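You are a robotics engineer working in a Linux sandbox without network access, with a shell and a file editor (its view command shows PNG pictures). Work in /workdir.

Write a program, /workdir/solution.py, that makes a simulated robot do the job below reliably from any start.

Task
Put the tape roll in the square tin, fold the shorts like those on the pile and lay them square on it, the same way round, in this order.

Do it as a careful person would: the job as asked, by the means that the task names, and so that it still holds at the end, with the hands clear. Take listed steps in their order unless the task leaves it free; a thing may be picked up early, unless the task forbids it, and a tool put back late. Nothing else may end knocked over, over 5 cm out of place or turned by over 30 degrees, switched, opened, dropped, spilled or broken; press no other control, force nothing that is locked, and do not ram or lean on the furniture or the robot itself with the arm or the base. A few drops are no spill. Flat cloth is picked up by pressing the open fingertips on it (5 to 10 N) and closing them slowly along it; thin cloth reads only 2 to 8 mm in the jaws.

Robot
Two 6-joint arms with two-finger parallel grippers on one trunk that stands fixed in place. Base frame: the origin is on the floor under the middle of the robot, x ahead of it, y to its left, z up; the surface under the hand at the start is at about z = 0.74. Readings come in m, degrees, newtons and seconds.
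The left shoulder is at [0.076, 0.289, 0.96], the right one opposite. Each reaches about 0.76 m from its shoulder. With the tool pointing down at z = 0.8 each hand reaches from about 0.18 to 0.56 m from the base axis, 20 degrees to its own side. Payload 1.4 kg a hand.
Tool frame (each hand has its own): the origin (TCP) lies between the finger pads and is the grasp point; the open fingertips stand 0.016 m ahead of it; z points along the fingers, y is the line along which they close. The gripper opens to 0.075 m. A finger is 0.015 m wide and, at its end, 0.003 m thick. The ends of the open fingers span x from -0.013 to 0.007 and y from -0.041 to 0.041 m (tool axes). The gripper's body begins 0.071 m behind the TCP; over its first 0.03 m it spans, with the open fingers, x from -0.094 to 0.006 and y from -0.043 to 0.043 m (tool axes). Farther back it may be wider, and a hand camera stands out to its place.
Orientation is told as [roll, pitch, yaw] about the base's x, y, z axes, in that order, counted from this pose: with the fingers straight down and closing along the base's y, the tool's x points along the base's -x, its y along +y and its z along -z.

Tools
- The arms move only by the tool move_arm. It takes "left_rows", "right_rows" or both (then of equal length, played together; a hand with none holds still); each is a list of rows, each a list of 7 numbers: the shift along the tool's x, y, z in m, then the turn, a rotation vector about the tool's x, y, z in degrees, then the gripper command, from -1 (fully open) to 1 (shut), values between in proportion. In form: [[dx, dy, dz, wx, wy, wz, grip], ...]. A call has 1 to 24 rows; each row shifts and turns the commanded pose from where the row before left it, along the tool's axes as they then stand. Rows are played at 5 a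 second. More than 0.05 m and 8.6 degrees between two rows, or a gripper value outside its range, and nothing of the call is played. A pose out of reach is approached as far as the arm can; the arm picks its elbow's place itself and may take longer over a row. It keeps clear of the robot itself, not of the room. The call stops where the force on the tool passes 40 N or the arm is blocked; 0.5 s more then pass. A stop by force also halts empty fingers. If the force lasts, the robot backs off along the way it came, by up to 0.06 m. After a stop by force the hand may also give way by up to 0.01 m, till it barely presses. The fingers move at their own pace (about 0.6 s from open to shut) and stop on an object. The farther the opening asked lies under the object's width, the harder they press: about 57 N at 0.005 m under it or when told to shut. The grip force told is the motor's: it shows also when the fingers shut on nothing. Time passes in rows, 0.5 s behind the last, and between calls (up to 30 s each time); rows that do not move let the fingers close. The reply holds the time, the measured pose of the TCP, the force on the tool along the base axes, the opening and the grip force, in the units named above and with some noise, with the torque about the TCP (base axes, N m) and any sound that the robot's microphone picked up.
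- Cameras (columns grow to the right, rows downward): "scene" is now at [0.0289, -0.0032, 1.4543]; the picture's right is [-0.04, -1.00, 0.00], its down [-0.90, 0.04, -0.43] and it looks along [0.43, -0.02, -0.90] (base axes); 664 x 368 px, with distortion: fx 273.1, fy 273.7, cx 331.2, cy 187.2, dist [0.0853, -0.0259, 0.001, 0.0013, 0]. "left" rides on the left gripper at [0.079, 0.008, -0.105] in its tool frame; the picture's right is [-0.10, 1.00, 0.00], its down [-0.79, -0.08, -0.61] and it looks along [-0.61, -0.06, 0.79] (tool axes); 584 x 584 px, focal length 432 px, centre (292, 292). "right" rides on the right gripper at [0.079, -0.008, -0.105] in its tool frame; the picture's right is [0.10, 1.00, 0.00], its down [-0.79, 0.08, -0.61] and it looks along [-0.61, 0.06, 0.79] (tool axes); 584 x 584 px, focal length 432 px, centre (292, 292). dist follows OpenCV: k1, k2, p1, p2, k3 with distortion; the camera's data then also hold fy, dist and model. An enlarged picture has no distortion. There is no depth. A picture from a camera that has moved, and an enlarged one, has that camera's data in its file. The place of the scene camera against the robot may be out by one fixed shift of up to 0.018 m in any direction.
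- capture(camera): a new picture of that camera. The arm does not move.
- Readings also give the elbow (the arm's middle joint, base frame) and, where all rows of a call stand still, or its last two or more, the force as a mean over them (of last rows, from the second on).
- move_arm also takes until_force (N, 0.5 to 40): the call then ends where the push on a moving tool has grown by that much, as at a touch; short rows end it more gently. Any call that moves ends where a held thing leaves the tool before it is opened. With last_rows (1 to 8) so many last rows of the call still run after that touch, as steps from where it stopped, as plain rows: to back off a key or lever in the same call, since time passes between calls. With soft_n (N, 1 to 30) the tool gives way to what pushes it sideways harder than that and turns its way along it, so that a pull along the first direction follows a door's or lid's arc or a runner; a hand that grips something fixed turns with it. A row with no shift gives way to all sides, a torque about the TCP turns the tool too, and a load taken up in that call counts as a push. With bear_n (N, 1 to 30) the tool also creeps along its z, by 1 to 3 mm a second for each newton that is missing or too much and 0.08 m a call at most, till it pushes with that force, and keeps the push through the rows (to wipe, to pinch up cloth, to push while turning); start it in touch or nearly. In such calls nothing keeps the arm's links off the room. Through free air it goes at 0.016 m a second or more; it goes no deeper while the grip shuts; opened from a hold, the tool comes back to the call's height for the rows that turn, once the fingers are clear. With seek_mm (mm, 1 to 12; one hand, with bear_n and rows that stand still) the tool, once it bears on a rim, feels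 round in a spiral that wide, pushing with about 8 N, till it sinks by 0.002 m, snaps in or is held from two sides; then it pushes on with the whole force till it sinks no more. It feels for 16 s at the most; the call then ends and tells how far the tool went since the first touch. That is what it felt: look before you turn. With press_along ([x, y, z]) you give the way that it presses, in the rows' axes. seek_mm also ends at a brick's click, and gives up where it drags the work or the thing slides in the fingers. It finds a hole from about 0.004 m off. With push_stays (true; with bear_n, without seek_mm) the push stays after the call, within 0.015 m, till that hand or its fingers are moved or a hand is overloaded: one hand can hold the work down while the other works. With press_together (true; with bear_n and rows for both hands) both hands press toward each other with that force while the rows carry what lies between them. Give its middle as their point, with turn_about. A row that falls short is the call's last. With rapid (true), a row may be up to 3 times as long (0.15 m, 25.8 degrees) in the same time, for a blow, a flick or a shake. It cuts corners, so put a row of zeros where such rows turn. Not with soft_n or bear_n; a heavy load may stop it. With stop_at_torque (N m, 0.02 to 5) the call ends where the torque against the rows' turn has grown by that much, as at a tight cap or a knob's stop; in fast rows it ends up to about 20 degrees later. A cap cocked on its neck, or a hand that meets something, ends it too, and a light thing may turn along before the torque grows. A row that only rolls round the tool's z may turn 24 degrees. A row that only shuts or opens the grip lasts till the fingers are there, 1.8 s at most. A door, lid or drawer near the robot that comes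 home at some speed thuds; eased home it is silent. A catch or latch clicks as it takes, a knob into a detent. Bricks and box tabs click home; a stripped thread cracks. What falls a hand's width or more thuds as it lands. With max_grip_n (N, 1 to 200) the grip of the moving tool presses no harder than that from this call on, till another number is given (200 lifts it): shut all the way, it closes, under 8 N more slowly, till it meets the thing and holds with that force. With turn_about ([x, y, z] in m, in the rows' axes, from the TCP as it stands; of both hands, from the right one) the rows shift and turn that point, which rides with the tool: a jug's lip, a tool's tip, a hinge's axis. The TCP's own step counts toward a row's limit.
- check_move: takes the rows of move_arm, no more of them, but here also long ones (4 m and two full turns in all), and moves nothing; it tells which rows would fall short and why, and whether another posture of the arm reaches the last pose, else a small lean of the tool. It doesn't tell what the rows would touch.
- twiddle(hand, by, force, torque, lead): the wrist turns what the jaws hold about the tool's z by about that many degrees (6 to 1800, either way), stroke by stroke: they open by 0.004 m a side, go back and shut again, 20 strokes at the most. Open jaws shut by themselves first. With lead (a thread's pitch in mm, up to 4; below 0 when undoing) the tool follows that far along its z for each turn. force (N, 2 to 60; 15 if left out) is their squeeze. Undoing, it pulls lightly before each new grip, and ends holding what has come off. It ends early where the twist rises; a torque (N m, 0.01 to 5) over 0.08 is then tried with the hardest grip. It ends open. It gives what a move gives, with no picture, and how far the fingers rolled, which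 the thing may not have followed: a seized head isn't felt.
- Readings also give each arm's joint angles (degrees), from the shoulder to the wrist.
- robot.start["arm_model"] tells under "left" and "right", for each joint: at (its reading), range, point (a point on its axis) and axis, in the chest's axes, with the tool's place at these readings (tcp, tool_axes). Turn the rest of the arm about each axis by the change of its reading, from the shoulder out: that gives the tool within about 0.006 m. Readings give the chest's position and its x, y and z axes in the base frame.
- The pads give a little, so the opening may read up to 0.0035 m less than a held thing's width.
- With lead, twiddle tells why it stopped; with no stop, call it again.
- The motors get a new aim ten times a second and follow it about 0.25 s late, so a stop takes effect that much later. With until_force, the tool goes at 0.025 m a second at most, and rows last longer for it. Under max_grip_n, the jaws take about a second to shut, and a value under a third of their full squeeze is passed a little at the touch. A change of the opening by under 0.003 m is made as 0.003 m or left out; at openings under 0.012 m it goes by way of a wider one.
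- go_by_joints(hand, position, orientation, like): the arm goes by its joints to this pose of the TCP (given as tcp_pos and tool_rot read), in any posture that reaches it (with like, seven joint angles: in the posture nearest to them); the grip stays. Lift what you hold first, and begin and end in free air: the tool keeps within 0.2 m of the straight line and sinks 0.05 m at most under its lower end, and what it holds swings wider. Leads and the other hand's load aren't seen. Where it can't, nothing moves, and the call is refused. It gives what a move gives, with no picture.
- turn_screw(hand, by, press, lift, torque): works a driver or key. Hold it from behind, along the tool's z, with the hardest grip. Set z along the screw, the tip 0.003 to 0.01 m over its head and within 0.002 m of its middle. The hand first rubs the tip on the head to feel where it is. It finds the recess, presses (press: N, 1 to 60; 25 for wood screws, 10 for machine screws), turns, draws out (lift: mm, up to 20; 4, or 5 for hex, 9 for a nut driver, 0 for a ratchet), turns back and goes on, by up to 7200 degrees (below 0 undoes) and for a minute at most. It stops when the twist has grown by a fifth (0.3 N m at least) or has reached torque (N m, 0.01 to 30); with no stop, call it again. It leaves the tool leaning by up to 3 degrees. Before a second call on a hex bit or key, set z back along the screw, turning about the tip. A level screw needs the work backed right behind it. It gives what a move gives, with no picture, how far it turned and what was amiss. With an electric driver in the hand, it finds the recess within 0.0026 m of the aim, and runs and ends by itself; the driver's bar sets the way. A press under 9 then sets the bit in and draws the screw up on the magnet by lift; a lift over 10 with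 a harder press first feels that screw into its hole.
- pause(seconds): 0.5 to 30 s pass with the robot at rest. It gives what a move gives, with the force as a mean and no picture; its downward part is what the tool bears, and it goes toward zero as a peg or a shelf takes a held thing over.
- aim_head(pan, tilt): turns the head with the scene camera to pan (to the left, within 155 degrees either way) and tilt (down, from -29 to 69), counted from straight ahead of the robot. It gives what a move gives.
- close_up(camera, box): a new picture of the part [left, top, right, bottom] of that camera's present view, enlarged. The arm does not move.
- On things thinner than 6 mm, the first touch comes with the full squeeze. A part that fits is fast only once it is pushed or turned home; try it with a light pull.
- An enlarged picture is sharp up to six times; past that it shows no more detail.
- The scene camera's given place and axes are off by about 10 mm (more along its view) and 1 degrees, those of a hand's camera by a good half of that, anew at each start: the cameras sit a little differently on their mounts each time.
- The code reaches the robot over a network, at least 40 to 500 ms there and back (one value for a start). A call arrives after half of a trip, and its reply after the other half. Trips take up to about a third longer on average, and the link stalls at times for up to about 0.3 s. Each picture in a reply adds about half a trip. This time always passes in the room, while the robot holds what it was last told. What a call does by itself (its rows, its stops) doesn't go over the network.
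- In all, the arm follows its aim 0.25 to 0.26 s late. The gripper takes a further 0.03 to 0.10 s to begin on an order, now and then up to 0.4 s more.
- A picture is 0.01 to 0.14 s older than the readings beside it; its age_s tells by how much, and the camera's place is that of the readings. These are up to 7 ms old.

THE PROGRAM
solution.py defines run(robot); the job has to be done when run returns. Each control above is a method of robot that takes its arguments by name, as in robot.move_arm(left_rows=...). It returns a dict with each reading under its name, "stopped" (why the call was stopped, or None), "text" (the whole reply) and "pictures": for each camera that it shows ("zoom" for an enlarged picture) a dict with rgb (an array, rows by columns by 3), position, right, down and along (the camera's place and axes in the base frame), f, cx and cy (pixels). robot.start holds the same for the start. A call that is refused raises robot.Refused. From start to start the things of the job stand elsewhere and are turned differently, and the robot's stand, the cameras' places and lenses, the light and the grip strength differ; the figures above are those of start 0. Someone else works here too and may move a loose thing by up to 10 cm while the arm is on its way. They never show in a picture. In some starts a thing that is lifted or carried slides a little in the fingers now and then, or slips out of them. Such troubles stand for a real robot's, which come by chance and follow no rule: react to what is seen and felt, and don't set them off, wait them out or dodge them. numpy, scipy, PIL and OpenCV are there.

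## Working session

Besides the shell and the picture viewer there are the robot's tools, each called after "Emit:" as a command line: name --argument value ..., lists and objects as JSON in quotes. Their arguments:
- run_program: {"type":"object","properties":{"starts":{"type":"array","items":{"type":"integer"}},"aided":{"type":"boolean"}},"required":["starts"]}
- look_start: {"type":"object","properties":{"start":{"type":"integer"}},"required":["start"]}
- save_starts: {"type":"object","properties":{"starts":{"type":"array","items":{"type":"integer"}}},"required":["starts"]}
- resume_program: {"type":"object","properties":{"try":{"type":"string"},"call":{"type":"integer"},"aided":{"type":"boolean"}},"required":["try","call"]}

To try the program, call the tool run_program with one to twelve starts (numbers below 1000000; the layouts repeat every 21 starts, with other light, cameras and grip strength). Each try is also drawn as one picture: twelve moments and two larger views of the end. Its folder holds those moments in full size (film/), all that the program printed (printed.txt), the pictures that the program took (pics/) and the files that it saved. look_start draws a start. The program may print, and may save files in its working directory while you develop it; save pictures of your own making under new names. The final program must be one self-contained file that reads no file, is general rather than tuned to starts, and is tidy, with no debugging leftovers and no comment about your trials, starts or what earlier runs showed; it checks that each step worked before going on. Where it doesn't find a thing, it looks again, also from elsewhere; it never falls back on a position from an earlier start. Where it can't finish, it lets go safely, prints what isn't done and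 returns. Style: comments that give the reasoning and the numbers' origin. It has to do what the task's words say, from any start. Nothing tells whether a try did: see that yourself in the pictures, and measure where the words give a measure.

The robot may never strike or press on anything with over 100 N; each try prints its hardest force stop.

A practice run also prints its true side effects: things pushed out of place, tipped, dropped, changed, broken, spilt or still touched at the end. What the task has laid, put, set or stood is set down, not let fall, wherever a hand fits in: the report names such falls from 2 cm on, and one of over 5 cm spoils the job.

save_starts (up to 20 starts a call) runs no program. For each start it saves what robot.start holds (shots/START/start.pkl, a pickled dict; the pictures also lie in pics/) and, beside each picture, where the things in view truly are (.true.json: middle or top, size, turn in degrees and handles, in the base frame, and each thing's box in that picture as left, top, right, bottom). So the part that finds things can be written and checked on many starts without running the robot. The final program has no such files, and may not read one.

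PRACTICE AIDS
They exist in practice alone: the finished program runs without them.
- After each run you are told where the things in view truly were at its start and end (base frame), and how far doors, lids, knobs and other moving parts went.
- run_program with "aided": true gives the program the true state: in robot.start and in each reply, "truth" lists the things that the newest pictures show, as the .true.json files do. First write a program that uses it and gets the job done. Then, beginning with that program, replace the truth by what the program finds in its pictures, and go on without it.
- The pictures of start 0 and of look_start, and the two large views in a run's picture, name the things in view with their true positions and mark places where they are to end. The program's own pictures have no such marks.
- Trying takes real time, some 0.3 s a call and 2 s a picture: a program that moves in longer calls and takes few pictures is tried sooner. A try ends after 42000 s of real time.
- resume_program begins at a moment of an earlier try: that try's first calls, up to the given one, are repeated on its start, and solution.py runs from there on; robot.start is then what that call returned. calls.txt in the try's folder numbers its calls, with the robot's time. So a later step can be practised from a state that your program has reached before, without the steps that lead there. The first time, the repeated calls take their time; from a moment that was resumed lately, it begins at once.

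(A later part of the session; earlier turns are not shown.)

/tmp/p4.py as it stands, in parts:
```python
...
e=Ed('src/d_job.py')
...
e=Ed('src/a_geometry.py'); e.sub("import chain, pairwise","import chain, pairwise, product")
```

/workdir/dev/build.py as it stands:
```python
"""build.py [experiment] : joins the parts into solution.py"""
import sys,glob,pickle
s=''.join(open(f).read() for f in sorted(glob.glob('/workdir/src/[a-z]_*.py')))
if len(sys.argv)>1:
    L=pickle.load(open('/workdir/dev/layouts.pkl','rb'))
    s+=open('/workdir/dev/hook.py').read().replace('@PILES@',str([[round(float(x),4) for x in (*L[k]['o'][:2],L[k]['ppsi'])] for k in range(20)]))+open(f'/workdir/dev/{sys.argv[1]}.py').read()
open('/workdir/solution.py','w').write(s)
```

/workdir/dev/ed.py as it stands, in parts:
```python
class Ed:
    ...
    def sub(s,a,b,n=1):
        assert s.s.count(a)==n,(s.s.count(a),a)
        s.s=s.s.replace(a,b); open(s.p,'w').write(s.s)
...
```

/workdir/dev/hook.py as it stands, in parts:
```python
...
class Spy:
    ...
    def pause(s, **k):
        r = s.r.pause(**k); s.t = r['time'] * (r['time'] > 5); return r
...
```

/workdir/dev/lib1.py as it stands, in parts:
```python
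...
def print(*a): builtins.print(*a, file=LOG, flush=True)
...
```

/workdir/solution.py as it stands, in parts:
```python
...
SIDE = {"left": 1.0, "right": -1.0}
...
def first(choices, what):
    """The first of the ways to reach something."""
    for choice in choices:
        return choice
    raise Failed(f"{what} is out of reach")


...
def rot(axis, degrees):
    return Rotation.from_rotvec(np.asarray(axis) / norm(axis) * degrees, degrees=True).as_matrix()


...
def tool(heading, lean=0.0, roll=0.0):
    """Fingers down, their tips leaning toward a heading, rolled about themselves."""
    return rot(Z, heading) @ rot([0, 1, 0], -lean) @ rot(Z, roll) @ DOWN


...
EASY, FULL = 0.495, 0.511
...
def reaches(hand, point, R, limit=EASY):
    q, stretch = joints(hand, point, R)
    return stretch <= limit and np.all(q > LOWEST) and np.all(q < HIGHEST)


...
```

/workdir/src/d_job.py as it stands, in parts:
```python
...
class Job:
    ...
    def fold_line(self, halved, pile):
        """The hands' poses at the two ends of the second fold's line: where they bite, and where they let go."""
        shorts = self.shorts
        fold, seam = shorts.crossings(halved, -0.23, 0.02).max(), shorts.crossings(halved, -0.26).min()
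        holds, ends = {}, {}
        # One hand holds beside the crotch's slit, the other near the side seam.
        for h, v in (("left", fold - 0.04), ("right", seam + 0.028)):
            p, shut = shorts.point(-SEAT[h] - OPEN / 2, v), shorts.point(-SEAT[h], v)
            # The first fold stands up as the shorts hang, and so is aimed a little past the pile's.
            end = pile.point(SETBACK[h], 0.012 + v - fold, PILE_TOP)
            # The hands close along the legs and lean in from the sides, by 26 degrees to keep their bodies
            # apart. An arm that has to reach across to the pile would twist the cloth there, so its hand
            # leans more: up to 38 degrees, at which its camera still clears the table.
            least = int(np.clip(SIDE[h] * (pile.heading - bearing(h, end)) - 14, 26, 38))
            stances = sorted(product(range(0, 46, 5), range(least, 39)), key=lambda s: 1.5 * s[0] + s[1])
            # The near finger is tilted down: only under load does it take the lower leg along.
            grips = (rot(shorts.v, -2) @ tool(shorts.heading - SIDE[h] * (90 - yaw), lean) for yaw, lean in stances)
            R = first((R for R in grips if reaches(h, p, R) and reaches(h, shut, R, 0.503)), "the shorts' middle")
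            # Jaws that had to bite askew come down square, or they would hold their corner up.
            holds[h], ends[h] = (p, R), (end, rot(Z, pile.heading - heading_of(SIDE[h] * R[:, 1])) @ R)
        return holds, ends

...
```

```bash
cd /workdir && cat src/a_geometry.py src/b_arms.py; cat dev/dry10.py
```

```text
"""Put the tape roll in the tin, fold the shorts and lay them on the pile.

The shorts on the pile are folded twice: one leg over the other, then the legs
under the seat, so that the waistband shows on top at the far side. The left
hand makes the first fold in one stroke. For the second, both hands pinch up
the fold line and lift it, so that seat and legs hang side by side. They swing
them out to land flat across the pile's far edge, and draw them back into place.

The scene camera gives the layout. It and the arms' readings are each out by
centimetres, so before every contact the hand's own camera tells where the
fingertips really are against the thing to be touched.

Lengths are in m, angles in degrees, places in the base frame. A pose is
(point, R): the middle of the fingertips' lower edge and the tool's axes.
"""
import re
from contextlib import suppress
from itertools import chain, pairwise, product

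import cv2
import numpy as np
from scipy.ndimage import map_coordinates
from scipy.optimize import least_squares
from scipy.spatial import cKDTree
from scipy.spatial.transform import Rotation

TABLE = 0.74  # the height of its top
OPEN = 0.075  # the jaws' full opening
Z = np.array([0.0, 0.0, 1.0])
DOWN = np.diag([-1.0, 1.0, -1.0])  # the tool's axes at roll, pitch and yaw 0
SIDE = {"left": 1.0, "right": -1.0}


class Failed(Exception):
    """A step could not be done; the text says why."""


def first(choices, what):
    """The first of the ways to reach something."""
    for choice in choices:
        return choice
    raise Failed(f"{what} is out of reach")


# ------------------------------------------------------------------ geometry

def norm(v):
    return np.linalg.norm(v, axis=-1)


def at(point, z):
    return np.array([point[0], point[1], z], float)


def axes(heading):
    """The level unit vectors along a heading and to the left of it."""
    c, s = np.cos(np.radians(heading)), np.sin(np.radians(heading))
    return np.array([c, s, 0.0]), np.array([-s, c, 0.0])


def heading_of(v):
    return np.degrees(np.arctan2(v[1], v[0]))


def rot(axis, degrees):
    return Rotation.from_rotvec(np.asarray(axis) / norm(axis) * degrees, degrees=True).as_matrix()


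def turn_between(A, B):
    """The rotation vector from axes A to axes B, in A's axes."""
    return Rotation.from_matrix(A.T @ B).as_rotvec(degrees=True)


def slerp(A, B, t):
    return A @ Rotation.from_rotvec(t * turn_between(A, B), degrees=True).as_matrix()


def tool(heading, lean=0.0, roll=0.0):
    """Fingers down, their tips leaning toward a heading, rolled about themselves."""
    return rot(Z, heading) @ rot([0, 1, 0], -lean) @ rot(Z, roll) @ DOWN


def tip(R):
    """From the TCP to the lowest part of the fingers' ends (x -0.013 to 0.007, z 0.016)."""
    return R @ [np.clip(-0.003 - 0.1 * R[2, 0], -0.013, 0.007), 0, 0.016]


# ---------------------------------------------------------------- kinematics

# Link lengths and joint ranges, read off robot.start["arm_model"].
SHOULDER, UPPER_ARM, FOREARM, WRIST, HAND, HAND_OFFSET = 0.02, 0.264, 0.2522, 0.074, 0.1663, 0.044
ELBOW_STRAIGHT = 13.76
LOWEST = np.array([-150, -85, 0, -84, -84, -115])
HIGHEST = np.array([150, 116, 172, 84, 84, 115])
# Shoulder to wrist is 0.516 with a straight elbow. Plans keep some of that in hand.
EASY, FULL = 0.495, 0.511
STIFFNESS = np.array([80, 80, 80, 20, 20, 20])  # N m/rad: the joints' give under a press


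def base(hand):
    return np.array([0.06, 0.3 * SIDE[hand], 0.96])


def bearing(hand, point):
    return heading_of(point - base(hand))


def joints(hand, point, R):
    """The joint angles for a pose, and the stretch from shoulder to wrist that it takes."""
    wrist = point - tip(R) - HAND * R[:, 2] - HAND_OFFSET * R[:, 0] - base(hand)
    out, across = axes(heading_of(wrist))
    sideways = R[:, 2] @ across
    link = R[:, 2] - sideways * across
    link /= norm(link)
    r, h = (wrist - WRIST * link) @ out - SHOULDER, (wrist - WRIST * link)[2]
    stretch, a, b = np.hypot(r, h), UPPER_ARM, FOREARM
    rise = np.arctan2(h, r) + np.arccos(np.clip((a * a + stretch ** 2 - b * b) / (2 * a * stretch), -1, 1))
    bend = np.arccos(np.clip((stretch ** 2 - a * a - b * b) / (2 * a * b), -1, 1))
    q2, q3 = 90 - np.degrees(rise), ELBOW_STRAIGHT + np.degrees(bend)
    q4 = np.degrees(np.arctan2(-link[2], link @ out)) + 90 - q2 - q3
    x = np.cross(across, link)
    q6 = np.degrees(np.arctan2(np.cross(x, R[:, 0]) @ R[:, 2], x @ R[:, 0]))
    return np.array([heading_of(wrist), q2, q3, q4, np.degrees(np.arcsin(sideways)), q6]), stretch


def pose_at(hand, q):
    out, across = axes(q[0])
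    upper, fore, link = (rot(across, -rise) @ out for rise in
                         (90 - q[1], 90 + ELBOW_STRAIGHT - q[1] - q[2], 90 - q[1] - q[2] - q[3]))
    z = np.cos(np.radians(q[4])) * link + np.sin(np.radians(q[4])) * across
    x = rot(z, q[5]) @ np.cross(across, link)
    R = np.column_stack([x, np.cross(z, x), z])
    wrist = base(hand) + SHOULDER * out + UPPER_ARM * upper + FOREARM * fore + WRIST * link
    return wrist + HAND * z + HAND_OFFSET * x + tip(R), R


def reaches(hand, point, R, limit=EASY):
    q, stretch = joints(hand, point, R)
    return stretch <= limit and np.all(q > LOWEST) and np.all(q < HIGHEST)


def leaned(hand, points, R):
    """R with the fingertips leaning outward just enough to reach all the points."""
    across = axes(bearing(hand, points[0]))[1]
    leans = (rot(across, -lean) @ R for lean in range(0, 80, 2))
    return first((Q for Q in leans if all(reaches(hand, p, Q) for p in points)), f"the place {np.round(points[0], 2)}")


def stretched(hand, point, R, limit=EASY):
    """R turned as little as needed toward the arm's own line, or None if nothing reaches."""
    if reaches(hand, point, R, limit):
        return R
    away = point - base(hand)
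    straight = tool(bearing(hand, point) - 10 * SIDE[hand],
                    90 + np.degrees(np.arctan2(away[2], norm(away[:2]))), -90 * SIDE[hand])
    turned = (slerp(R, straight, t) for t in np.linspace(0.025, 1, 40))
    return next((Q for Q in turned if reaches(hand, point, Q, limit)), None)


def pitched(hand, point, R, axis, most):
    """R with the fingertips swung forward: less so close to the robot, and more in line with the arm far out."""
    limits = 0.492, 0.497, 0.502, 0.506  # the elbow straightens only as far as it must
    near = (rot(axis, -pitch) @ R for pitch in np.arange(most, 20, -2))
    far = (stretched(hand, point, rot(axis, -most) @ R, limit) for limit in limits)
    ways = chain((Q for Q in near if reaches(hand, point, Q, limits[0])), (Q for Q in far if Q is not None))
    return first(ways, "the pile")


def pressing(hand, point, R, force):
    """The command that makes the soft arm rest at a pose and press straight down there.

    Aiming straight below the table would also skid and tilt the fingers, since
    the wrist gives four times as easily as the shoulder.
    """
    q = joints(hand, point, R)[0]
    lever = np.array([pose_at(hand, q + d)[0][2] - pose_at(hand, q - d)[0][2] for d in np.eye(6) / 2])
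    return pose_at(hand, q - np.degrees(force * np.degrees(lever) / STIFFNESS))


# -------------------------------------------------------------------- motion

class Arms:
    """Plays paths given in the base frame. A waypoint is (point, R, opening)."""

    def __init__(self, robot):
        self.robot = robot
        self.reply = robot.pause(seconds=0.5)
        self.aim = {h: (*self.pose(h), OPEN if self.width(h) > 0.06 else 0.0) for h in SIDE}

    def pose(self, hand):
        R = Rotation.from_euler("xyz", self.reply[hand + "_tool_rot"], degrees=True).as_matrix() @ DOWN
        return self.reply[hand + "_tcp_pos"] + tip(R), R

    def width(self, hand):
        return self.reply[hand + "_width"]

    def rows(self, paths, speed):
        """Cuts the paths into steps within move_arm's 0.05 m and 8.6 degrees: [(index, {hand: (row, waypoint)})]."""
        steps, last = [], dict(self.aim)
        for index, goals in enumerate(zip(*paths.values())):
            legs = {h: (last[h], goal) for h, goal in zip(paths, goals)}
            count = 1 + int(max(max(norm(q - tip(Q) - p + tip(R)) / 0.0495, norm(turn_between(R, Q)) / 8.5)
                                for (p, R, _), (q, Q, _) in legs.values()) / speed)
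            for t in np.arange(1, count + 1) / count:
                step = {}
                for h, ((p, R, _), (q, Q, opening)) in legs.items():
                    way, before, S = q - tip(Q) - p + tip(R), last[h][1], slerp(R, Q, t)
                    last[h] = (p - tip(R) + t * way + tip(S), S, opening)
                    row = [*before.T @ way / count, *turn_between(before, S), np.clip(1 - 2 * opening / OPEN, -1, 1)]
                    step[h] = ([round(float(x), 6) for x in row], last[h])
                steps.append((index, step))
        return steps

    def play(self, paths, cloth=False, **options):
        """Plays the hands' paths together and tells whether they ran to their end.

        Cloth that settles in the jaws is reported as having left them, so with
        cloth such a stop is played through; the caller checks the opening.
        """
        def eased(hand, point, R, opening):
            """A waypoint just out of reach would end the call, so it is turned, or drawn in, till it is within."""
            for short in np.arange(0, 0.08, 0.005):
                nearer = point - short * axes(bearing(hand, point))[0]
                Q = stretched(hand, nearer, R, FULL)
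                if Q is not None:
                    return nearer, Q, opening
            return point, R, opening

        paths = {h: [eased(h, *w) for w in path] for h, path in paths.items()}
        for _ in range(12):
            steps = self.rows(paths, 3 if options.get("rapid") else 1)
            batch = steps[:24]
            self.reply = self.robot.move_arm(**{h + "_rows": [s[h][0] for _, s in batch] for h in paths}, **options)
            stop = self.reply["stopped"] or next((k for k in self.reply if "out of reach" in k), None)
            if stop:
                row = re.search(r"row (\d+)", stop)
                index, step = batch[min(int(row.group(1)), len(batch)) - 1 if row else 0]
                self.aim.update({h: step[h][1] for h in paths})
                # After a stop the rows count from where the arms are, also those of an arm that stood still.
                for h in SIDE if self.reply["stopped"] else paths:
                    self.aim[h] = *self.pose(h), self.aim[h][2]
                if not (cloth and "left the tool" in stop):
                    return False
            else:
                self.aim.update({h: batch[-1][1][h][1] for h in paths})
                if len(steps) == len(batch):
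                    return True
                index = steps[24][0]
            paths = {h: path[index:] for h, path in paths.items()}
        return False

    def go(self, goals, step=0.04, **options):
        """Straight lines to a waypoint for each hand, in rows of the given length."""
        count = 1 + int(max(norm(goal[0] - self.aim[h][0]) for h, goal in goals.items()) / step)
        return self.play({h: [(self.aim[h][0] + t * (p - self.aim[h][0]), slerp(self.aim[h][1], R, t), opening)
                              for t in np.arange(1, count + 1) / count]
                          for h, (p, R, opening) in goals.items()}, **options)

    def shift(self, hands, by, **options):
        return self.go({h: (self.aim[h][0] + by, *self.aim[h][1:]) for h in hands}, **options)

    def grip(self, hands, *openings, **options):
        return self.play({h: [(*self.aim[h][:2], w) for w in openings] for h in hands}, **options)

    def travel(self, goals):
        """A quick way through free air. Even steps of the joints keep within their ranges."""
        ends = {h: (joints(h, *self.aim[h][:2])[0], joints(h, *goal[:2])[0]) for h, goal in goals.items()}
        pace = [9, 11, 15, 18, 18, 22]  # degrees a row: the more a joint carries, the slower it goes
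        count = 1 + int(max(np.max(abs(b - a) / pace) for a, b in ends.values()))
        paths = {h: [] for h in goals}
        for h, (a, b) in ends.items():
            start, end = self.aim[h][0], goals[h][0]
            for t in np.arange(1, count) / count:
                q = a + t * (b - a)
                arch = min(0.06, 0.3 * norm((end - start)[:2])) * np.sin(np.pi * t)
                while pose_at(h, q)[0][2] < min(start[2] + t * (end[2] - start[2]) + arch, 0.92) and q[1] > LOWEST[1]:
                    q[1] -= 1
                paths[h].append((*pose_at(h, q), goals[h][2]))
            paths[h].append(goals[h])
        return self.play(paths, rapid=True)

    def park(self):
        """Swings the open hands up and outward, out of the scene camera's view of the table."""
        goals = {h: (at(base(h) + 0.3 * axes(75 * SIDE[h])[0], 0.99), tool(75 * SIDE[h], 10), OPEN) for h in SIDE}
        goals = {h: goal for h, goal in goals.items() if norm(goal[0] - self.aim[h][0]) > 0.02}
        if goals and not self.travel(goals):
            for h in goals:
                self.shift([h], 0.05 * Z)
                self.travel({h: goals[h]})
exec(open('/workdir/dev/drylib.py').read())
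import io,contextlib
for k in map(int,sys.argv[1:]):
    out=[]
    for a in range(0,360,45):
        SH=0.022*ns['axes'](a)[0]; ns['find_tape']=ft; F=Fake(k); pic=F.r['pictures']['scene']; pic['position']=np.array(pic['position'])+SH
        b=io.StringIO()
        with contextlib.redirect_stdout(b): ns['run'](F)
        if b.getvalue() or F.bad: out.append((a,b.getvalue().split('Reason')[-1].strip(),len(F.bad)))
    print(k,out,flush=True)
```

```bash
cd /workdir && sed -n 272,296p src/d_job.py; cat dev/ed.py; cat dev/faults.py | head -60
```

```text
            poses = {h: (at(self.arms.pose(h)[0], p[2]), R) for h, (p, R) in poses.items()}
            widths = [w for w in widths if all(w <= self.arms.aim[h][2] for h in poses)]
        reached = {h: self.arms.pose(h) for h in poses}
        self.arms.play({h: [(*pose, 0)] for h, pose in reached.items()}, cloth=True)  # ends the press
        return reached

    def unpinch(self, points, opening):
        """Undoes a pinch that began at these points: the opening fingers smooth the ridge out again, and lift off."""
        paths = {}
        for h, point in points.items():
            p, R = self.arms.pose(h)
            back = (point - p) @ R[:, 1] * at(R[:, 1], 0)
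            paths[h] = [(*pressing(h, p + t * back, R, 5), t * opening) for t in np.linspace(0, 1, 8)]
            paths[h] += [(p + back + z * Z, R, opening) for z in (0, 0.012, 0.025, 0.035)]
        self.arms.play(paths, cloth=True)

    def fold_in_half(self):
        """Lays the left leg on the right one, by its outer edge 0.07 above the hem; the waist follows."""
        flat, pile = self.garments(FLAT)
        if flat.area < 3 * pile.area:  # spread out, they cover about three and a half times as much
            raise Failed("the shorts don't lie spread out")
        self.shorts = shorts = fit_pattern(flat)[0]
        garments = with_hems(flat, shorts), pile
        u = shorts.coordinates(garments[0].outline)[0].min() + 0.07
        half = np.ptp(shorts.crossings(garments[0], u)) / 2 - 0.012
class Ed:
    def __init__(s,p): s.p=p; s.s=open(p).read()
    def sub(s,a,b,n=1):
        assert s.s.count(a)==n,(s.s.count(a),a)
        s.s=s.s.replace(a,b); open(s.p,'w').write(s.s)
    def between(s,a,b,new):
        i=s.s.index(a); j=s.s.index(b,i); s.s=s.s[:i]+new+s.s[j:]; open(s.p,'w').write(s.s)
exec(open('dev/drylib.py').read())
SH=np.zeros(3)
def go(tag,**patch):
    global F
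    old={}
    for k,v in patch.items():
        if hasattr(J,k): old[k]=getattr(J,k); setattr(J,k,v)
        else: old[k]=ns[k]; ns[k]=v
    if 'find_tape' not in patch: ns['find_tape']=ft
    F=Fake(3); print('--',tag); ns['run'](F); print('   calls',F.n,'bad',len(F.bad),'ends',[np.round(F.P[h][0],2) for h in F.P])
    for k,v in old.items():
        if hasattr(J,k): setattr(J,k,v)
        else: ns[k]=v
go('missed',fringe=lambda *a:200)
go('no locate',locate=lambda *a,**k:None)
go('heap',waist_offset=lambda *a:None)
go('no tin',find_tin=lambda *a,**k:None)
```

```bash
cd /workdir && python - <<'E'
exec(open('dev/ed.py').read()); e=Ed('src/d_job.py')
e.sub('''            grips = (rot(shorts.v, -2) @ tool(shorts.heading - SIDE[h] * (90 - yaw), lean) for yaw, lean in stances)
            R = first((R for R in grips if reaches(h, p, R) and reaches(h, shut, R, 0.503)), "the shorts' middle")
''','''            grips = [rot(shorts.v, -2) @ tool(shorts.heading - SIDE[h] * (90 - yaw), lean) for yaw, lean in stances]
            # The elbow straightens only as far as it must; the scene camera may also see the place 0.02 too far off.
            R = first((R for more in np.linspace(0, 0.02, 5) for R in grips
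                       if reaches(h, p, R, EASY + more) and reaches(h, shut, R, 0.503 + more)), "the shorts' middle")
''')
E
python dev/build.py; awk 'length>120' solution.py; (for k in 0 2 4 6 8 10 12 14 16 18; do python dev/dry10.py $k; done > /tmp/d1.txt 2>&1 &) ; for k in 1 3 5 7 9 11 13 15 17 19; do python dev/dry10.py $k; done > /tmp/d2.txt 2>&1; sleep 10; cat /tmp/d1.txt /tmp/d2.txt
```

```text
0 []
2 []
4 []
6 []
8 []
10 []
12 []
14 []
16 []
18 []
1 []
3 []
5 []
7 []
9 []
11 []
13 []
15 []
17 []
19 []
```

```bash
cd /workdir && python dev/faults.py; python dev/dry10.py 20; cp -r src old/src_068; cp solution.py old/solution_068.py; grep -n "log\|save" solution.py | head
```

```text
-- missed
Not done: fold the shorts across and lay them square on the pile. Reason: the fingers don't get hold of both legs
   calls 139 bad 0 ends [array([0.14, 0.59, 1.01]), array([ 0.14, -0.59,  1.01])]
-- no locate
Not done: fold one leg of the shorts over the other; fold the shorts across and lay them square on the pile. Reason: the hand cameras don't show the cloth where the scene camera saw it
   calls 80 bad 0 ends [array([0.14, 0.59, 1.01]), array([ 0.14, -0.59,  1.01])]
-- heap
Not done: fold the shorts across and lay them square on the pile. Reason: the shorts won't land stretched out
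   calls 68 bad 0 ends [array([0.14, 0.59, 1.01]), array([ 0.14, -0.59,  1.01])]
-- no tin
Not done: put the tape roll in the tin; fold one leg of the shorts over the other; fold the shorts across and lay them square on the pile. Reason: can't see the tape roll and the tin
   calls 12 bad 0 ends [array([0.14, 0.59, 1.01]), array([ 0.14, -0.59,  1.01])]
397:    gy, gx = np.gradient(np.log(channels(view.rgb)[0] + 15) / 0.05)
437:    mask = cv2.morphologyEx(blue(views[0].rgb) & blue(views[1].rgb), cv2.MORPH_OPEN, square(3))
520:    hidden = cv2.dilate(cv2.morphologyEx(hidden & ~blue(view.rgb), cv2.MORPH_OPEN, square(11)), square(9))
540:    dark = cv2.morphologyEx(np.uint8(bright < np.median(bright[cloth > 0])) & ~cloth, cv2.MORPH_OPEN, square(7))
575:    free = pic["free"] & ~cv2.dilate(cv2.morphologyEx(plate, cv2.MORPH_OPEN, square(17)), square(21))
578:    cloth |= cv2.morphologyEx(cloth, cv2.MORPH_CLOSE, square(31)) & (bright < 0.5)
581:    patches = cv2.connectedComponents(cv2.morphologyEx(cloth & free, cv2.MORPH_CLOSE, square(9)))[1]
592:    cloth = cv2.morphologyEx(cv2.medianBlur(blue(pic["rgb"]), 7), cv2.MORPH_CLOSE, square(11))[:row - 10]Traceback (most recent call last):
  File "/workdir/dev/dry10.py", line 6, in <module>
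    SH=0.022*ns['axes'](a)[0]; ns['find_tape']=ft; F=Fake(k); pic=F.r['pictures']['scene']; pic['position']=np.array(pic['position'])+SH
                                                     ~~~~^^^
  File "<string>", line 13, in __init__
FileNotFoundError: [Errno 2] No such file or directory: 'shots/20/start.pkl'
```

Emit:
run_program --starts '[284,285,286,287,288,289,290,291,292,293,294,295]'

```text
start 284: the program ran to its end; ended at 143 s after 94 calls; force stops 0; side effects: none; picture: runs/068_start284/film.png
truly, at the start (base frame, m): tape roll middle [0.395, -0.055, 0.749], turned 36.0 degrees; tin top [0.382, -0.251, 0.744], turned -89.0 degrees; blue work shorts middle [0.493, 0.312, 0.743], its own corners (two of the hem, then the upper outer ends) [[0.248, 0.623, 0.747], [0.262, -0.011, 0.746], [0.739, 0.119, 0.747], [0.73, 0.511, 0.751]], the middle of its top edge [0.735, 0.317, 0.742], 100% lying open; square tin middle [0.382, -0.251, 0.755], turned -89.0 degrees; front end shield middle [0.495, -0.799, 0.754], turned -89.0 degrees; folded work shorts middle [0.623, -0.182, 0.764], turned -78.0 degrees; blue fan middle [0.624, -0.759, 0.748], turned -89.0 degrees; folded work shorts middle [0.62, -0.189, 0.748], turned -81.0 degrees
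truly, at the end (base frame, m): tape roll middle [0.378, -0.263, 0.753], turned 30.0 degrees; tin top [0.382, -0.251, 0.744], turned -89.0 degrees; blue work shorts middle [0.599, -0.168, 0.782], its own corners (two of the hem, then the upper outer ends) [[0.7, -0.321, 0.777], [0.722, -0.295, 0.778], [0.763, -0.201, 0.777], [0.74, -0.209, 0.794]], the middle of its top edge [0.724, -0.029, 0.799], 31% lying open

start 285: the program ran to its end; ended at 157 s after 86 calls; force stops 0; side effects: none; picture: runs/068_start285/film.png
truly, at the start (base frame, m): tape roll middle [0.346, -0.155, 0.749], turned 104.0 degrees; tin top [0.47, -0.322, 0.744], turned -85.0 degrees; blue work shorts middle [0.543, 0.247, 0.743], its own corners (two of the hem, then the upper outer ends) [[0.278, 0.542, 0.747], [0.334, -0.09, 0.746], [0.801, 0.07, 0.747], [0.766, 0.462, 0.751]], the middle of its top edge [0.784, 0.268, 0.742], 100% lying open; square tin middle [0.47, -0.322, 0.755], turned -85.0 degrees
truly, at the end (base frame, m): tape roll middle [0.469, -0.321, 0.753], turned 37.0 degrees; tin top [0.47, -0.322, 0.744], turned -85.0 degrees; blue work shorts middle [0.719, -0.207, 0.782], its own corners (two of the hem, then the upper outer ends) [[0.743, -0.378, 0.774], [0.775, -0.391, 0.772], [0.841, -0.314, 0.776], [0.83, -0.3, 0.793]], the middle of its top edge [0.896, -0.126, 0.781], 31% lying open

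start 286: the program ran to its end; ended at 172 s after 103 calls; force stops 0; side effects: none; picture: runs/068_start286/film.png
truly, at the start (base frame, m): tape roll middle [0.353, -0.149, 0.749], turned -175.0 degrees; tin top [0.352, -0.365, 0.744], turned -85.0 degrees; blue work shorts middle [0.431, 0.203, 0.743], its own corners (two of the hem, then the upper outer ends) [[0.169, 0.501, 0.747], [0.219, -0.132, 0.746], [0.688, 0.024, 0.747], [0.656, 0.416, 0.751]], the middle of its top edge [0.672, 0.222, 0.742], 100% lying open; square tin middle [0.352, -0.365, 0.755], turned -85.0 degrees; folded work shorts middle [0.61, -0.281, 0.764], turned -69.0 degrees; folded work shorts middle [0.605, -0.285, 0.748], turned -72.0 degrees
truly, at the end (base frame, m): tape roll middle [0.352, -0.369, 0.753], turned 145.0 degrees; tin top [0.354, -0.366, 0.744], turned -86.0 degrees; blue work shorts middle [0.586, -0.266, 0.782], its own corners (two of the hem, then the upper outer ends) [[0.723, -0.383, 0.771], [0.741, -0.37, 0.783], [0.746, -0.261, 0.776], [0.732, -0.277, 0.787]], the middle of its top edge [0.668, -0.1, 0.795], 31% lying open; square tin middle [0.354, -0.366, 0.755], turned -86.0 degrees

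start 287: the program ran to its end; ended at 162 s after 94 calls; force stops 0; side effects: none; picture: runs/068_start287/film.png
truly, at the start (base frame, m): tape roll middle [0.359, -0.195, 0.749], turned -102.0 degrees; tin top [0.397, -0.326, 0.744], turned -90.0 degrees; blue work shorts middle [0.52, 0.234, 0.743], its own corners (two of the hem, then the upper outer ends) [[0.282, 0.551, 0.747], [0.282, -0.083, 0.746], [0.762, 0.035, 0.747], [0.761, 0.428, 0.751]], the middle of its top edge [0.762, 0.234, 0.742], 100% lying open; square tin middle [0.397, -0.326, 0.755], turned -90.0 degrees; folded work shorts middle [0.636, -0.265, 0.764], turned -80.0 degrees; folded work shorts middle [0.633, -0.272, 0.748], turned -82.0 degrees
truly, at the end (base frame, m): tape roll middle [0.396, -0.332, 0.753], turned -107.0 degrees; tin top [0.397, -0.326, 0.744], turned -90.0 degrees; blue work shorts middle [0.612, -0.247, 0.781], its own corners (two of the hem, then the upper outer ends) [[0.695, -0.376, 0.773], [0.722, -0.4, 0.777], [0.785, -0.267, 0.774], [0.751, -0.297, 0.787]], the middle of its top edge [0.737, -0.106, 0.799], 32% lying open; square tin middle [0.397, -0.326, 0.755], turned -90.0 degrees

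start 288: the program ran to its end; ended at 137 s after 92 calls; force stops 0; side effects: none; picture: runs/068_start288/film.png
truly, at the start (base frame, m): tape roll middle [0.337, -0.26, 0.749], turned 36.0 degrees; tin top [0.278, -0.398, 0.744], turned -103.0 degrees; blue work shorts middle [0.525, 0.119, 0.743], its own corners (two of the hem, then the upper outer ends) [[0.366, 0.482, 0.747], [0.221, -0.136, 0.746], [0.715, -0.129, 0.747], [0.804, 0.253, 0.751]], the middle of its top edge [0.761, 0.064, 0.742], 100% lying open; square tin middle [0.278, -0.398, 0.755], turned -103.0 degrees; folded work shorts middle [0.564, -0.389, 0.764], turned -85.0 degrees; folded work shorts middle [0.557, -0.39, 0.748], turned -88.0 degrees
truly, at the end (base frame, m): tape roll middle [0.283, -0.403, 0.753], turned 53.0 degrees; tin top [0.278, -0.398, 0.744], turned -103.0 degrees; blue work shorts middle [0.55, -0.379, 0.781], its own corners (two of the hem, then the upper outer ends) [[0.626, -0.549, 0.772], [0.659, -0.544, 0.782], [0.703, -0.43, 0.775], [0.681, -0.424, 0.791]], the middle of its top edge [0.678, -0.237, 0.787], 32% lying open; square tin middle [0.278, -0.398, 0.755], turned -103.0 degrees

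start 289: the program ran to its end; ended at 177 s after 90 calls; force stops 0; side effects: none; picture: runs/068_start289/film.png
truly, at the start (base frame, m): tape roll middle [0.304, -0.264, 0.749], turned 5.0 degrees; tin top [0.284, -0.401, 0.744], turned -94.0 degrees; blue work shorts middle [0.449, 0.148, 0.743], its own corners (two of the hem, then the upper outer ends) [[0.236, 0.483, 0.747], [0.188, -0.15, 0.746], [0.675, -0.068, 0.747], [0.704, 0.324, 0.751]], the middle of its top edge [0.69, 0.13, 0.742], 100% lying open; square tin middle [0.284, -0.401, 0.755], turned -94.0 degrees; folded work shorts middle [0.541, -0.319, 0.764], turned -93.0 degrees; folded work shorts middle [0.532, -0.333, 0.748], turned -96.0 degrees
truly, at the end (base frame, m): tape roll middle [0.283, -0.405, 0.753], turned -67.0 degrees; tin top [0.284, -0.401, 0.744], turned -94.0 degrees; blue work shorts middle [0.52, -0.298, 0.78], its own corners (two of the hem, then the upper outer ends) [[0.559, -0.482, 0.773], [0.603, -0.47, 0.778], [0.683, -0.35, 0.775], [0.644, -0.377, 0.782]], the middle of its top edge [0.672, -0.187, 0.799], 34% lying open; square tin middle [0.284, -0.401, 0.755], turned -94.0 degrees

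start 290: the program ran to its end; ended at 140 s after 94 calls; force stops 0; side effects: none; picture: runs/068_start290/film.png
truly, at the start (base frame, m): tape roll middle [0.328, -0.203, 0.749], turned -157.0 degrees; tin top [0.268, -0.323, 0.744], turned -99.0 degrees; blue work shorts middle [0.478, 0.21, 0.743], its own corners (two of the hem, then the upper outer ends) [[0.293, 0.561, 0.747], [0.193, -0.065, 0.746], [0.685, -0.024, 0.747], [0.747, 0.365, 0.751]], the middle of its top edge [0.717, 0.172, 0.742], 100% lying open; square tin middle [0.268, -0.323, 0.755], turned -99.0 degrees; folded work shorts middle [0.573, -0.285, 0.764], turned -89.0 degrees; folded work shorts middle [0.569, -0.292, 0.748], turned -92.0 degrees
truly, at the end (base frame, m): tape roll middle [0.27, -0.33, 0.753], turned -171.0 degrees; tin top [0.268, -0.323, 0.744], turned -99.0 degrees; blue work shorts middle [0.557, -0.273, 0.781], its own corners (two of the hem, then the upper outer ends) [[0.628, -0.446, 0.77], [0.645, -0.443, 0.781], [0.718, -0.317, 0.775], [0.694, -0.323, 0.789]], the middle of its top edge [0.692, -0.134, 0.793], 32% lying open; square tin middle [0.268, -0.323, 0.755], turned -99.0 degrees; front end shield middle [0.28, -0.882, 0.754], turned -99.0 degrees

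start 291: the program ran to its end; ended at 167 s after 93 calls; force stops 0; side effects: none; picture: runs/068_start291/film.png
truly, at the start (base frame, m): tape roll middle [0.376, -0.219, 0.749], turned -78.0 degrees; tin top [0.332, -0.359, 0.744], turned -91.0 degrees; blue work shorts middle [0.466, 0.198, 0.743], its own corners (two of the hem, then the upper outer ends) [[0.235, 0.52, 0.747], [0.222, -0.114, 0.746], [0.704, -0.005, 0.747], [0.711, 0.388, 0.751]], the middle of its top edge [0.708, 0.193, 0.742], 100% lying open; square tin middle [0.332, -0.359, 0.755], turned -91.0 degrees; folded work shorts middle [0.629, -0.282, 0.764], turned -83.0 degrees; folded work shorts middle [0.625, -0.29, 0.748], turned -85.0 degrees
truly, at the end (base frame, m): tape roll middle [0.333, -0.359, 0.753], turned -138.0 degrees; tin top [0.332, -0.359, 0.744], turned -91.0 degrees; blue work shorts middle [0.605, -0.278, 0.782], its own corners (two of the hem, then the upper outer ends) [[0.677, -0.451, 0.746], [0.708, -0.42, 0.772], [0.777, -0.275, 0.774], [0.748, -0.307, 0.781]], the middle of its top edge [0.717, -0.117, 0.8], 33% lying open; square tin middle [0.332, -0.359, 0.755], turned -91.0 degrees

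start 292: the program ran to its end; ended at 166 s after 92 calls; force stops 0; side effects: none; picture: runs/068_start292/film.png
truly, at the start (base frame, m): tape roll middle [0.459, -0.12, 0.749], turned 123.0 degrees; tin top [0.455, -0.255, 0.744], turned -85.0 degrees; blue work shorts middle [0.532, 0.313, 0.743], its own corners (two of the hem, then the upper outer ends) [[0.268, 0.609, 0.747], [0.321, -0.023, 0.746], [0.789, 0.135, 0.747], [0.756, 0.527, 0.751]], the middle of its top edge [0.773, 0.333, 0.742], 100% lying open; square tin middle [0.455, -0.255, 0.755], turned -85.0 degrees
truly, at the end (base frame, m): tape roll middle [0.454, -0.259, 0.753], turned 118.0 degrees; tin top [0.455, -0.255, 0.744], turned -85.0 degrees; blue work shorts middle [0.76, -0.09, 0.781], its own corners (two of the hem, then the upper outer ends) [[0.827, -0.272, 0.771], [0.873, -0.245, 0.78], [0.915, -0.125, 0.775], [0.897, -0.14, 0.786]], the middle of its top edge [0.892, 0.053, 0.795], 33% lying open

start 293: the program ran to its end; ended at 74 s after 43 calls; force stops 0; side effects: ws tape is still touched; picture: runs/068_start293/film.png
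truly, at the start (base frame, m): tape roll middle [0.303, -0.216, 0.749], turned -4.0 degrees; tin top [0.279, -0.384, 0.744], turned -95.0 degrees; blue work shorts middle [0.449, 0.164, 0.743], its own corners (two of the hem, then the upper outer ends) [[0.238, 0.5, 0.747], [0.185, -0.132, 0.746], [0.673, -0.054, 0.747], [0.705, 0.338, 0.751]], the middle of its top edge [0.69, 0.144, 0.742], 100% lying open; square tin middle [0.279, -0.384, 0.755], turned -95.0 degrees; folded work shorts middle [0.55, -0.309, 0.764], turned -92.0 degrees; folded work shorts middle [0.542, -0.321, 0.748], turned -94.0 degrees
truly, at the end (base frame, m): tape roll middle [0.132, -0.604, 0.986], turned -95.0 degrees; tin top [0.279, -0.384, 0.744], turned -95.0 degrees; blue work shorts middle [0.449, 0.164, 0.743], its own corners (two of the hem, then the upper outer ends) [[0.238, 0.5, 0.747], [0.185, -0.132, 0.746], [0.673, -0.054, 0.747], [0.705, 0.338, 0.751]], the middle of its top edge [0.69, 0.144, 0.742], 100% lying open; square tin middle [0.279, -0.384, 0.755], turned -95.0 degrees
Not done: put the tape roll in the tin; fold one leg of the shorts over the other; fold the shorts across and lay them square on the pile. Reason: can't see the tape roll and the tin

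start 294: the program ran to its end; ended at 160 s after 87 calls; force stops 0; side effects: none; picture: runs/068_start294/film.png
truly, at the start (base frame, m): tape roll middle [0.384, -0.188, 0.749], turned -75.0 degrees; tin top [0.383, -0.368, 0.744], turned -93.0 degrees; blue work shorts middle [0.534, 0.186, 0.743], its own corners (two of the hem, then the upper outer ends) [[0.312, 0.514, 0.747], [0.281, -0.119, 0.746], [0.765, -0.025, 0.747], [0.784, 0.368, 0.751]], the middle of its top edge [0.776, 0.174, 0.742], 100% lying open; square tin middle [0.383, -0.368, 0.755], turned -93.0 degrees; folded work shorts middle [0.675, -0.322, 0.764], turned -88.0 degrees; folded work shorts middle [0.669, -0.332, 0.748], turned -90.0 degrees
truly, at the end (base frame, m): tape roll middle [0.383, -0.374, 0.753], turned -142.0 degrees; tin top [0.383, -0.368, 0.744], turned -93.0 degrees; blue work shorts middle [0.657, -0.315, 0.781], its own corners (two of the hem, then the upper outer ends) [[0.716, -0.439, 0.773], [0.74, -0.485, 0.751], [0.817, -0.344, 0.774], [0.797, -0.336, 0.79]], the middle of its top edge [0.776, -0.153, 0.787], 32% lying open; square tin middle [0.383, -0.368, 0.755], turned -93.0 degrees

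start 295: the program ran to its end; ended at 131 s after 86 calls; force stops 0; side effects: none; picture: runs/068_start295/film.png
truly, at the start (base frame, m): tape roll middle [0.308, -0.116, 0.749], turned 5.0 degrees; tin top [0.36, -0.309, 0.744], turned -92.0 degrees; blue work shorts middle [0.507, 0.245, 0.743], its own corners (two of the hem, then the upper outer ends) [[0.283, 0.572, 0.747], [0.255, -0.061, 0.746], [0.74, 0.036, 0.747], [0.756, 0.429, 0.751]], the middle of its top edge [0.749, 0.234, 0.742], 100% lying open; square tin middle [0.36, -0.309, 0.755], turned -92.0 degrees; folded work shorts middle [0.621, -0.23, 0.764], turned -90.0 degrees; folded work shorts middle [0.614, -0.242, 0.748], turned -93.0 degrees
truly, at the end (base frame, m): tape roll middle [0.357, -0.317, 0.753], turned -1.0 degrees; tin top [0.36, -0.309, 0.744], turned -92.0 degrees; blue work shorts middle [0.603, -0.209, 0.782], its own corners (two of the hem, then the upper outer ends) [[0.678, -0.368, 0.776], [0.696, -0.36, 0.782], [0.758, -0.272, 0.777], [0.729, -0.279, 0.792]], the middle of its top edge [0.751, -0.092, 0.794], 30% lying open; square tin middle [0.36, -0.309, 0.755], turned -92.0 degrees
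```

```bash
cd /workdir && cut -c1-220 runs/068_start293/calls.txt; ls runs/068_start293/pics runs/068_start293/film
```

```text
1 1.1 s pause
2 4.4 s move_arm
3 5.6 s aim_head
4 5.7 s capture
5 9.4 s move_arm
6 10.6 s move_arm
7 10.7 s capture
8 10.9 s capture
9 14.4 s move_arm
10 14.5 s capture
11 18.8 s move_arm
12 20.0 s move_arm
13 20.1 s capture
14 21.0 s move_arm
15 23.2 s move_arm
16 25.1 s move_arm
17 26.6 s move_arm
18 27.5 s move_arm
19 28.3 s move_arm
20 29.7 s move_arm
21 35.3 s move_arm
22 36.1 s move_arm
23 37.5 s move_arm
24 40.4 s move_arm
25 40.5 s capture
26 42.8 s aim_head
27 42.9 s capture
28 45.4 s aim_head
29 45.5 s capture
30 48.2 s aim_head
31 48.3 s capture
32 51.1 s aim_head
33 51.2 s capture
34 55.7 s move_arm
35 56.7 s move_arm
36 56.8 s capture
37 60.7 s move_arm
38 61.7 s move_arm
39 61.8 s capture
40 68.6 s move_arm
41 69.4 s move_arm
42 70.2 s move_arm
43 73.5 s move_arm
runs/068_start293/film:
00_0s.png
01_6s.png
02_11s.png
03_20s.png
04_25s.png
05_40s.png
06_40s.png
07_46s.png
08_48s.png
09_57s.png
10_62s.png
11_74s.png

runs/068_start293/pics:
000_left.json
000_left.png
000_right.json
000_right.png
000_scene.json
000_scene.png
005_scene.json
005_scene.png
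008_left.json
008_left.png
010_right.json
010_right.png
012_scene.json
012_scene.png
016_right.json
016_right.png
031_scene.json
031_scene.png
033_scene.json
033_scene.png
035_scene.json
035_scene.png
037_scene.json
037_scene.png
039_scene.json
039_scene.png
043_right.json
043_right.png
046_right.json
046_right.png
```

View /workdir/runs/068_start293/film.png

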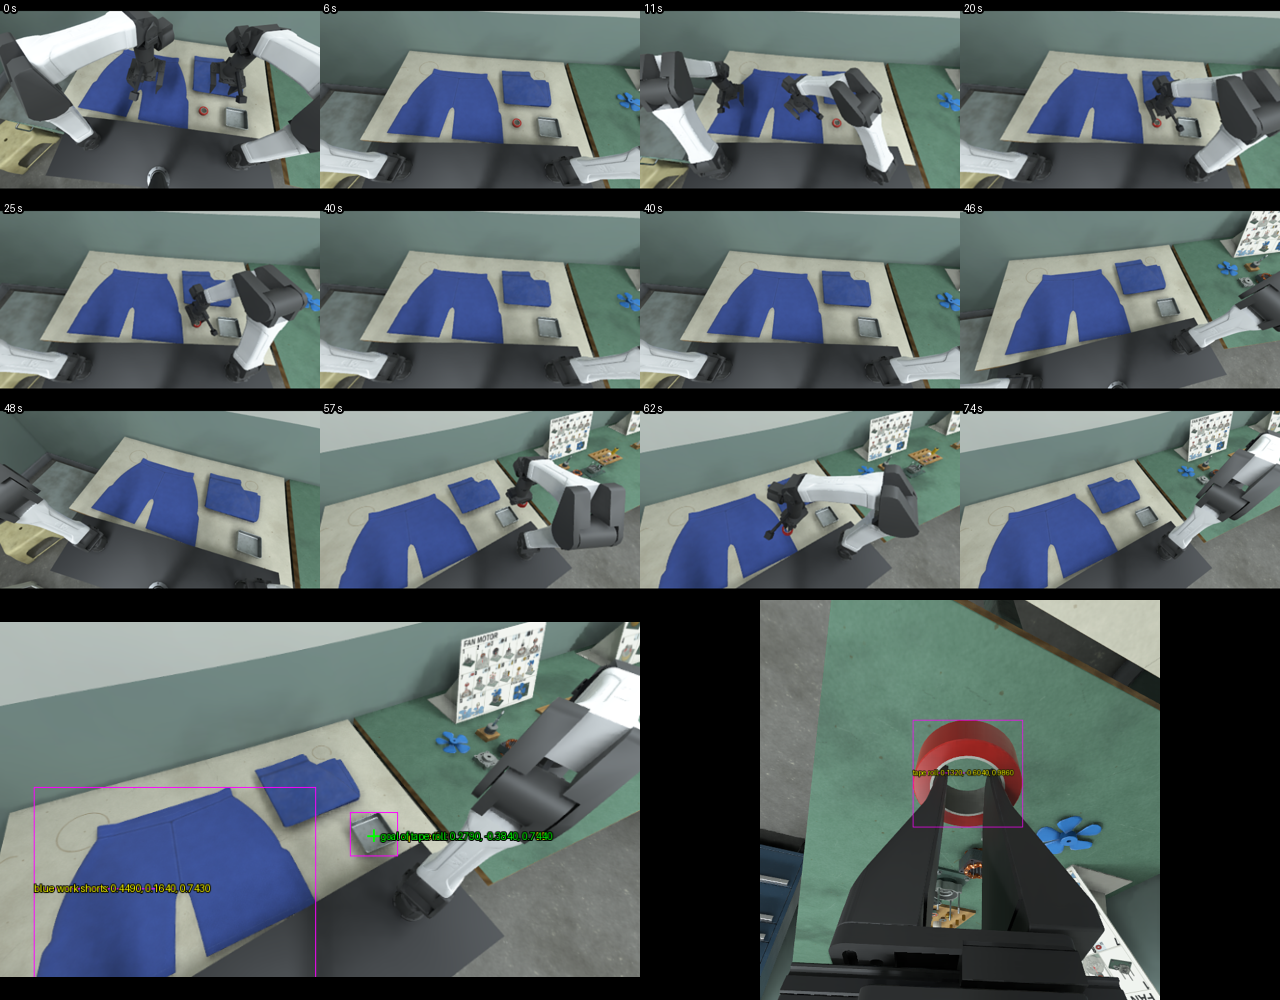

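```bash
cd /workdir && cat > solution.py <<'E'
def run(robot):
    s=robot.start
    print(s['stopped'], s['right_tcp_pos'], s['right_width'], s['right_finger_force'])
    print(s['text'][:500])
    s=robot.pause(seconds=0.5)
    print(s['stopped'], s['right_tcp_pos'], s['right_width'], s['right_finger_force'])
    s=robot.pause(seconds=0.5)
    print(s['stopped'], s['right_tcp_pos'], s['right_width'], s['right_finger_force'])
E
```

```text
(no output)
```

Emit:
resume_program --try "068_start293" --call 17

```text
start 293: the program ran to its end; ended at 29 s after 2 calls; force stops 0; side effects: none; picture: runs/069_start293/film.png
truly, at the start (base frame, m): tape roll middle [0.303, -0.216, 0.749], turned -4.0 degrees; tin top [0.279, -0.384, 0.744], turned -95.0 degrees; blue work shorts middle [0.449, 0.164, 0.743], its own corners (two of the hem, then the upper outer ends) [[0.238, 0.5, 0.747], [0.185, -0.132, 0.746], [0.673, -0.054, 0.747], [0.705, 0.338, 0.751]], the middle of its top edge [0.69, 0.144, 0.742], 100% lying open; square tin middle [0.279, -0.384, 0.755], turned -95.0 degrees; folded work shorts middle [0.55, -0.309, 0.764], turned -92.0 degrees; folded work shorts middle [0.542, -0.321, 0.748], turned -94.0 degrees
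truly, at the end (base frame, m): tape roll middle [0.299, -0.223, 0.749], turned -3.0 degrees; tin top [0.279, -0.384, 0.744], turned -95.0 degrees; blue work shorts middle [0.449, 0.164, 0.743], its own corners (two of the hem, then the upper outer ends) [[0.238, 0.5, 0.747], [0.185, -0.132, 0.746], [0.673, -0.054, 0.747], [0.705, 0.338, 0.751]], the middle of its top edge [0.69, 0.144, 0.742], 100% lying open; square tin middle [0.279, -0.384, 0.755], turned -95.0 degrees; folded work shorts middle [0.55, -0.309, 0.764], turned -92.0 degrees; folded work shorts middle [0.542, -0.321, 0.748], turned -94.0 degrees
stopped in row 4 (right hand): the held thing left the tool; the commanded pose is now the measured one [0.293, -0.2196, 0.8024] 0.0281 0.0
time: 26.6
left_tcp_pos: [0.138, 0.5938, 1.0014]
left_tool_rot: [0.1, -9.3, 75.0]
left_force: [0.0, 0.3, -1.6]
left_wrist_torque: [0.04, -0.01, 0.01]
left_width: 0.075
left_finger_force: 0.0
left_joint angles: [-75.1, 8.1, 0.0, 90.0, 72.5, 90.1, -0.1]
left_elbow: [0.0751, 0.355, 1.2211]
right_tcp_pos: [0.293, -0.2196, 0.8024]
right_tool_rot: [0.2, 0.6, 18.7]
right_force: [-1.5, 0.5, 0.9]
right_wrist_torque: [0.0, -0.02, 0.03]
right_width: 0.0281
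right_finger_force: 0.0
right_joint angles: [18.9,
None [0.293, -0.2194, 0.8025] 0.0 0.1
None [0.293, -0.2195, 0.8024] 0.0 0.1
```

Emit:
resume_program --try "068_start293" --call 18

```text
start 293: the program ran to its end; ended at 30 s after 2 calls; force stops 0; side effects: none; picture: runs/070_start293/film.png
truly, at the start (base frame, m): tape roll middle [0.303, -0.216, 0.749], turned -4.0 degrees; tin top [0.279, -0.384, 0.744], turned -95.0 degrees; blue work shorts middle [0.449, 0.164, 0.743], its own corners (two of the hem, then the upper outer ends) [[0.238, 0.5, 0.747], [0.185, -0.132, 0.746], [0.673, -0.054, 0.747], [0.705, 0.338, 0.751]], the middle of its top edge [0.69, 0.144, 0.742], 100% lying open; square tin middle [0.279, -0.384, 0.755], turned -95.0 degrees; folded work shorts middle [0.55, -0.309, 0.764], turned -92.0 degrees; folded work shorts middle [0.542, -0.321, 0.748], turned -94.0 degrees
truly, at the end (base frame, m): tape roll middle [0.299, -0.223, 0.749], turned -3.0 degrees; tin top [0.279, -0.384, 0.744], turned -95.0 degrees; blue work shorts middle [0.449, 0.164, 0.743], its own corners (two of the hem, then the upper outer ends) [[0.238, 0.5, 0.747], [0.185, -0.132, 0.746], [0.673, -0.054, 0.747], [0.705, 0.338, 0.751]], the middle of its top edge [0.69, 0.144, 0.742], 100% lying open; square tin middle [0.279, -0.384, 0.755], turned -95.0 degrees; folded work shorts middle [0.55, -0.309, 0.764], turned -92.0 degrees; folded work shorts middle [0.542, -0.321, 0.748], turned -94.0 degrees
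None [0.2917, -0.22, 0.806] 0.008 0.0
time: 27.5
left_tcp_pos: [0.1381, 0.5938, 1.0012]
left_tool_rot: [0.1, -9.3, 75.0]
left_force: [-0.2, 0.1, -0.3]
left_wrist_torque: [0.01, -0.02, -0.01]
left_width: 0.075
left_finger_force: 0.0
left_joint angles: [-75.1, 8.2, 0.0, 90.1, 72.5, 90.1, -0.1]
left_elbow: [0.0751, 0.356, 1.2211]
right_tcp_pos: [0.2917, -0.22, 0.806]
right_tool_rot: [0.0, 1.1, 18.5]
right_force: [0.4, 0.8, -0.7]
right_wrist_torque: [0.05, -0.01, 0.01]
right_width: 0.008
right_finger_force: 0.0
right_joint angles: [19.0
None [0.2923, -0.2195, 0.8065] 0.0 0.1
None [0.2923, -0.2195, 0.8065] 0.0 0.1
```

Emit:
resume_program --try "068_start293" --call 21

```text
start 293: the program ran to its end; ended at 38 s after 2 calls; force stops 0; side effects: ws tape is still touched; picture: runs/071_start293/film.png
truly, at the start (base frame, m): tape roll middle [0.303, -0.216, 0.749], turned -4.0 degrees; tin top [0.279, -0.384, 0.744], turned -95.0 degrees; blue work shorts middle [0.449, 0.164, 0.743], its own corners (two of the hem, then the upper outer ends) [[0.238, 0.5, 0.747], [0.185, -0.132, 0.746], [0.673, -0.054, 0.747], [0.705, 0.338, 0.751]], the middle of its top edge [0.69, 0.144, 0.742], 100% lying open; square tin middle [0.279, -0.384, 0.755], turned -95.0 degrees; folded work shorts middle [0.55, -0.309, 0.764], turned -92.0 degrees; folded work shorts middle [0.542, -0.321, 0.748], turned -94.0 degrees
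truly, at the end (base frame, m): tape roll middle [0.299, -0.218, 0.749], turned -1.0 degrees; tin top [0.279, -0.384, 0.744], turned -95.0 degrees; blue work shorts middle [0.449, 0.164, 0.743], its own corners (two of the hem, then the upper outer ends) [[0.238, 0.5, 0.747], [0.185, -0.132, 0.746], [0.673, -0.054, 0.747], [0.705, 0.338, 0.751]], the middle of its top edge [0.69, 0.144, 0.742], 100% lying open; square tin middle [0.279, -0.384, 0.755], turned -95.0 degrees; folded work shorts middle [0.55, -0.309, 0.764], turned -92.0 degrees; folded work shorts middle [0.542, -0.321, 0.748], turned -94.0 degrees
None [0.2973, -0.2195, 0.7662] 0.0172 0.1
time: 35.3
left_tcp_pos: [0.1382, 0.5938, 1.0012]
left_tool_rot: [0.1, -9.3, 75.0]
left_force: [-0.2, 0.0, -0.2]
left_mean force: [0.04, -0.08, -0.05]
left_wrist_torque: [0.01, 0.02, 0.01]
left_width: 0.0601
left_finger_force: 0.1
left_joint angles: [-75.0, 8.2, 0.0, 90.1, 72.5, 90.1, -0.1]
left_elbow: [0.0752, 0.3559, 1.221]
right_tcp_pos: [0.2973, -0.2195, 0.7662]
right_tool_rot: [-0.3, 0.2, 18.4]
right_force: [0.1, -0.8, 13.2]
right_mean force: [-1.12, -0.75, 13.25]
right_wrist_torque: [0.06,
None [0.2974, -0.2198, 0.7662] 0.0172 0.1
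None [0.2975, -0.2204, 0.7661] 0.0172 0.1
```

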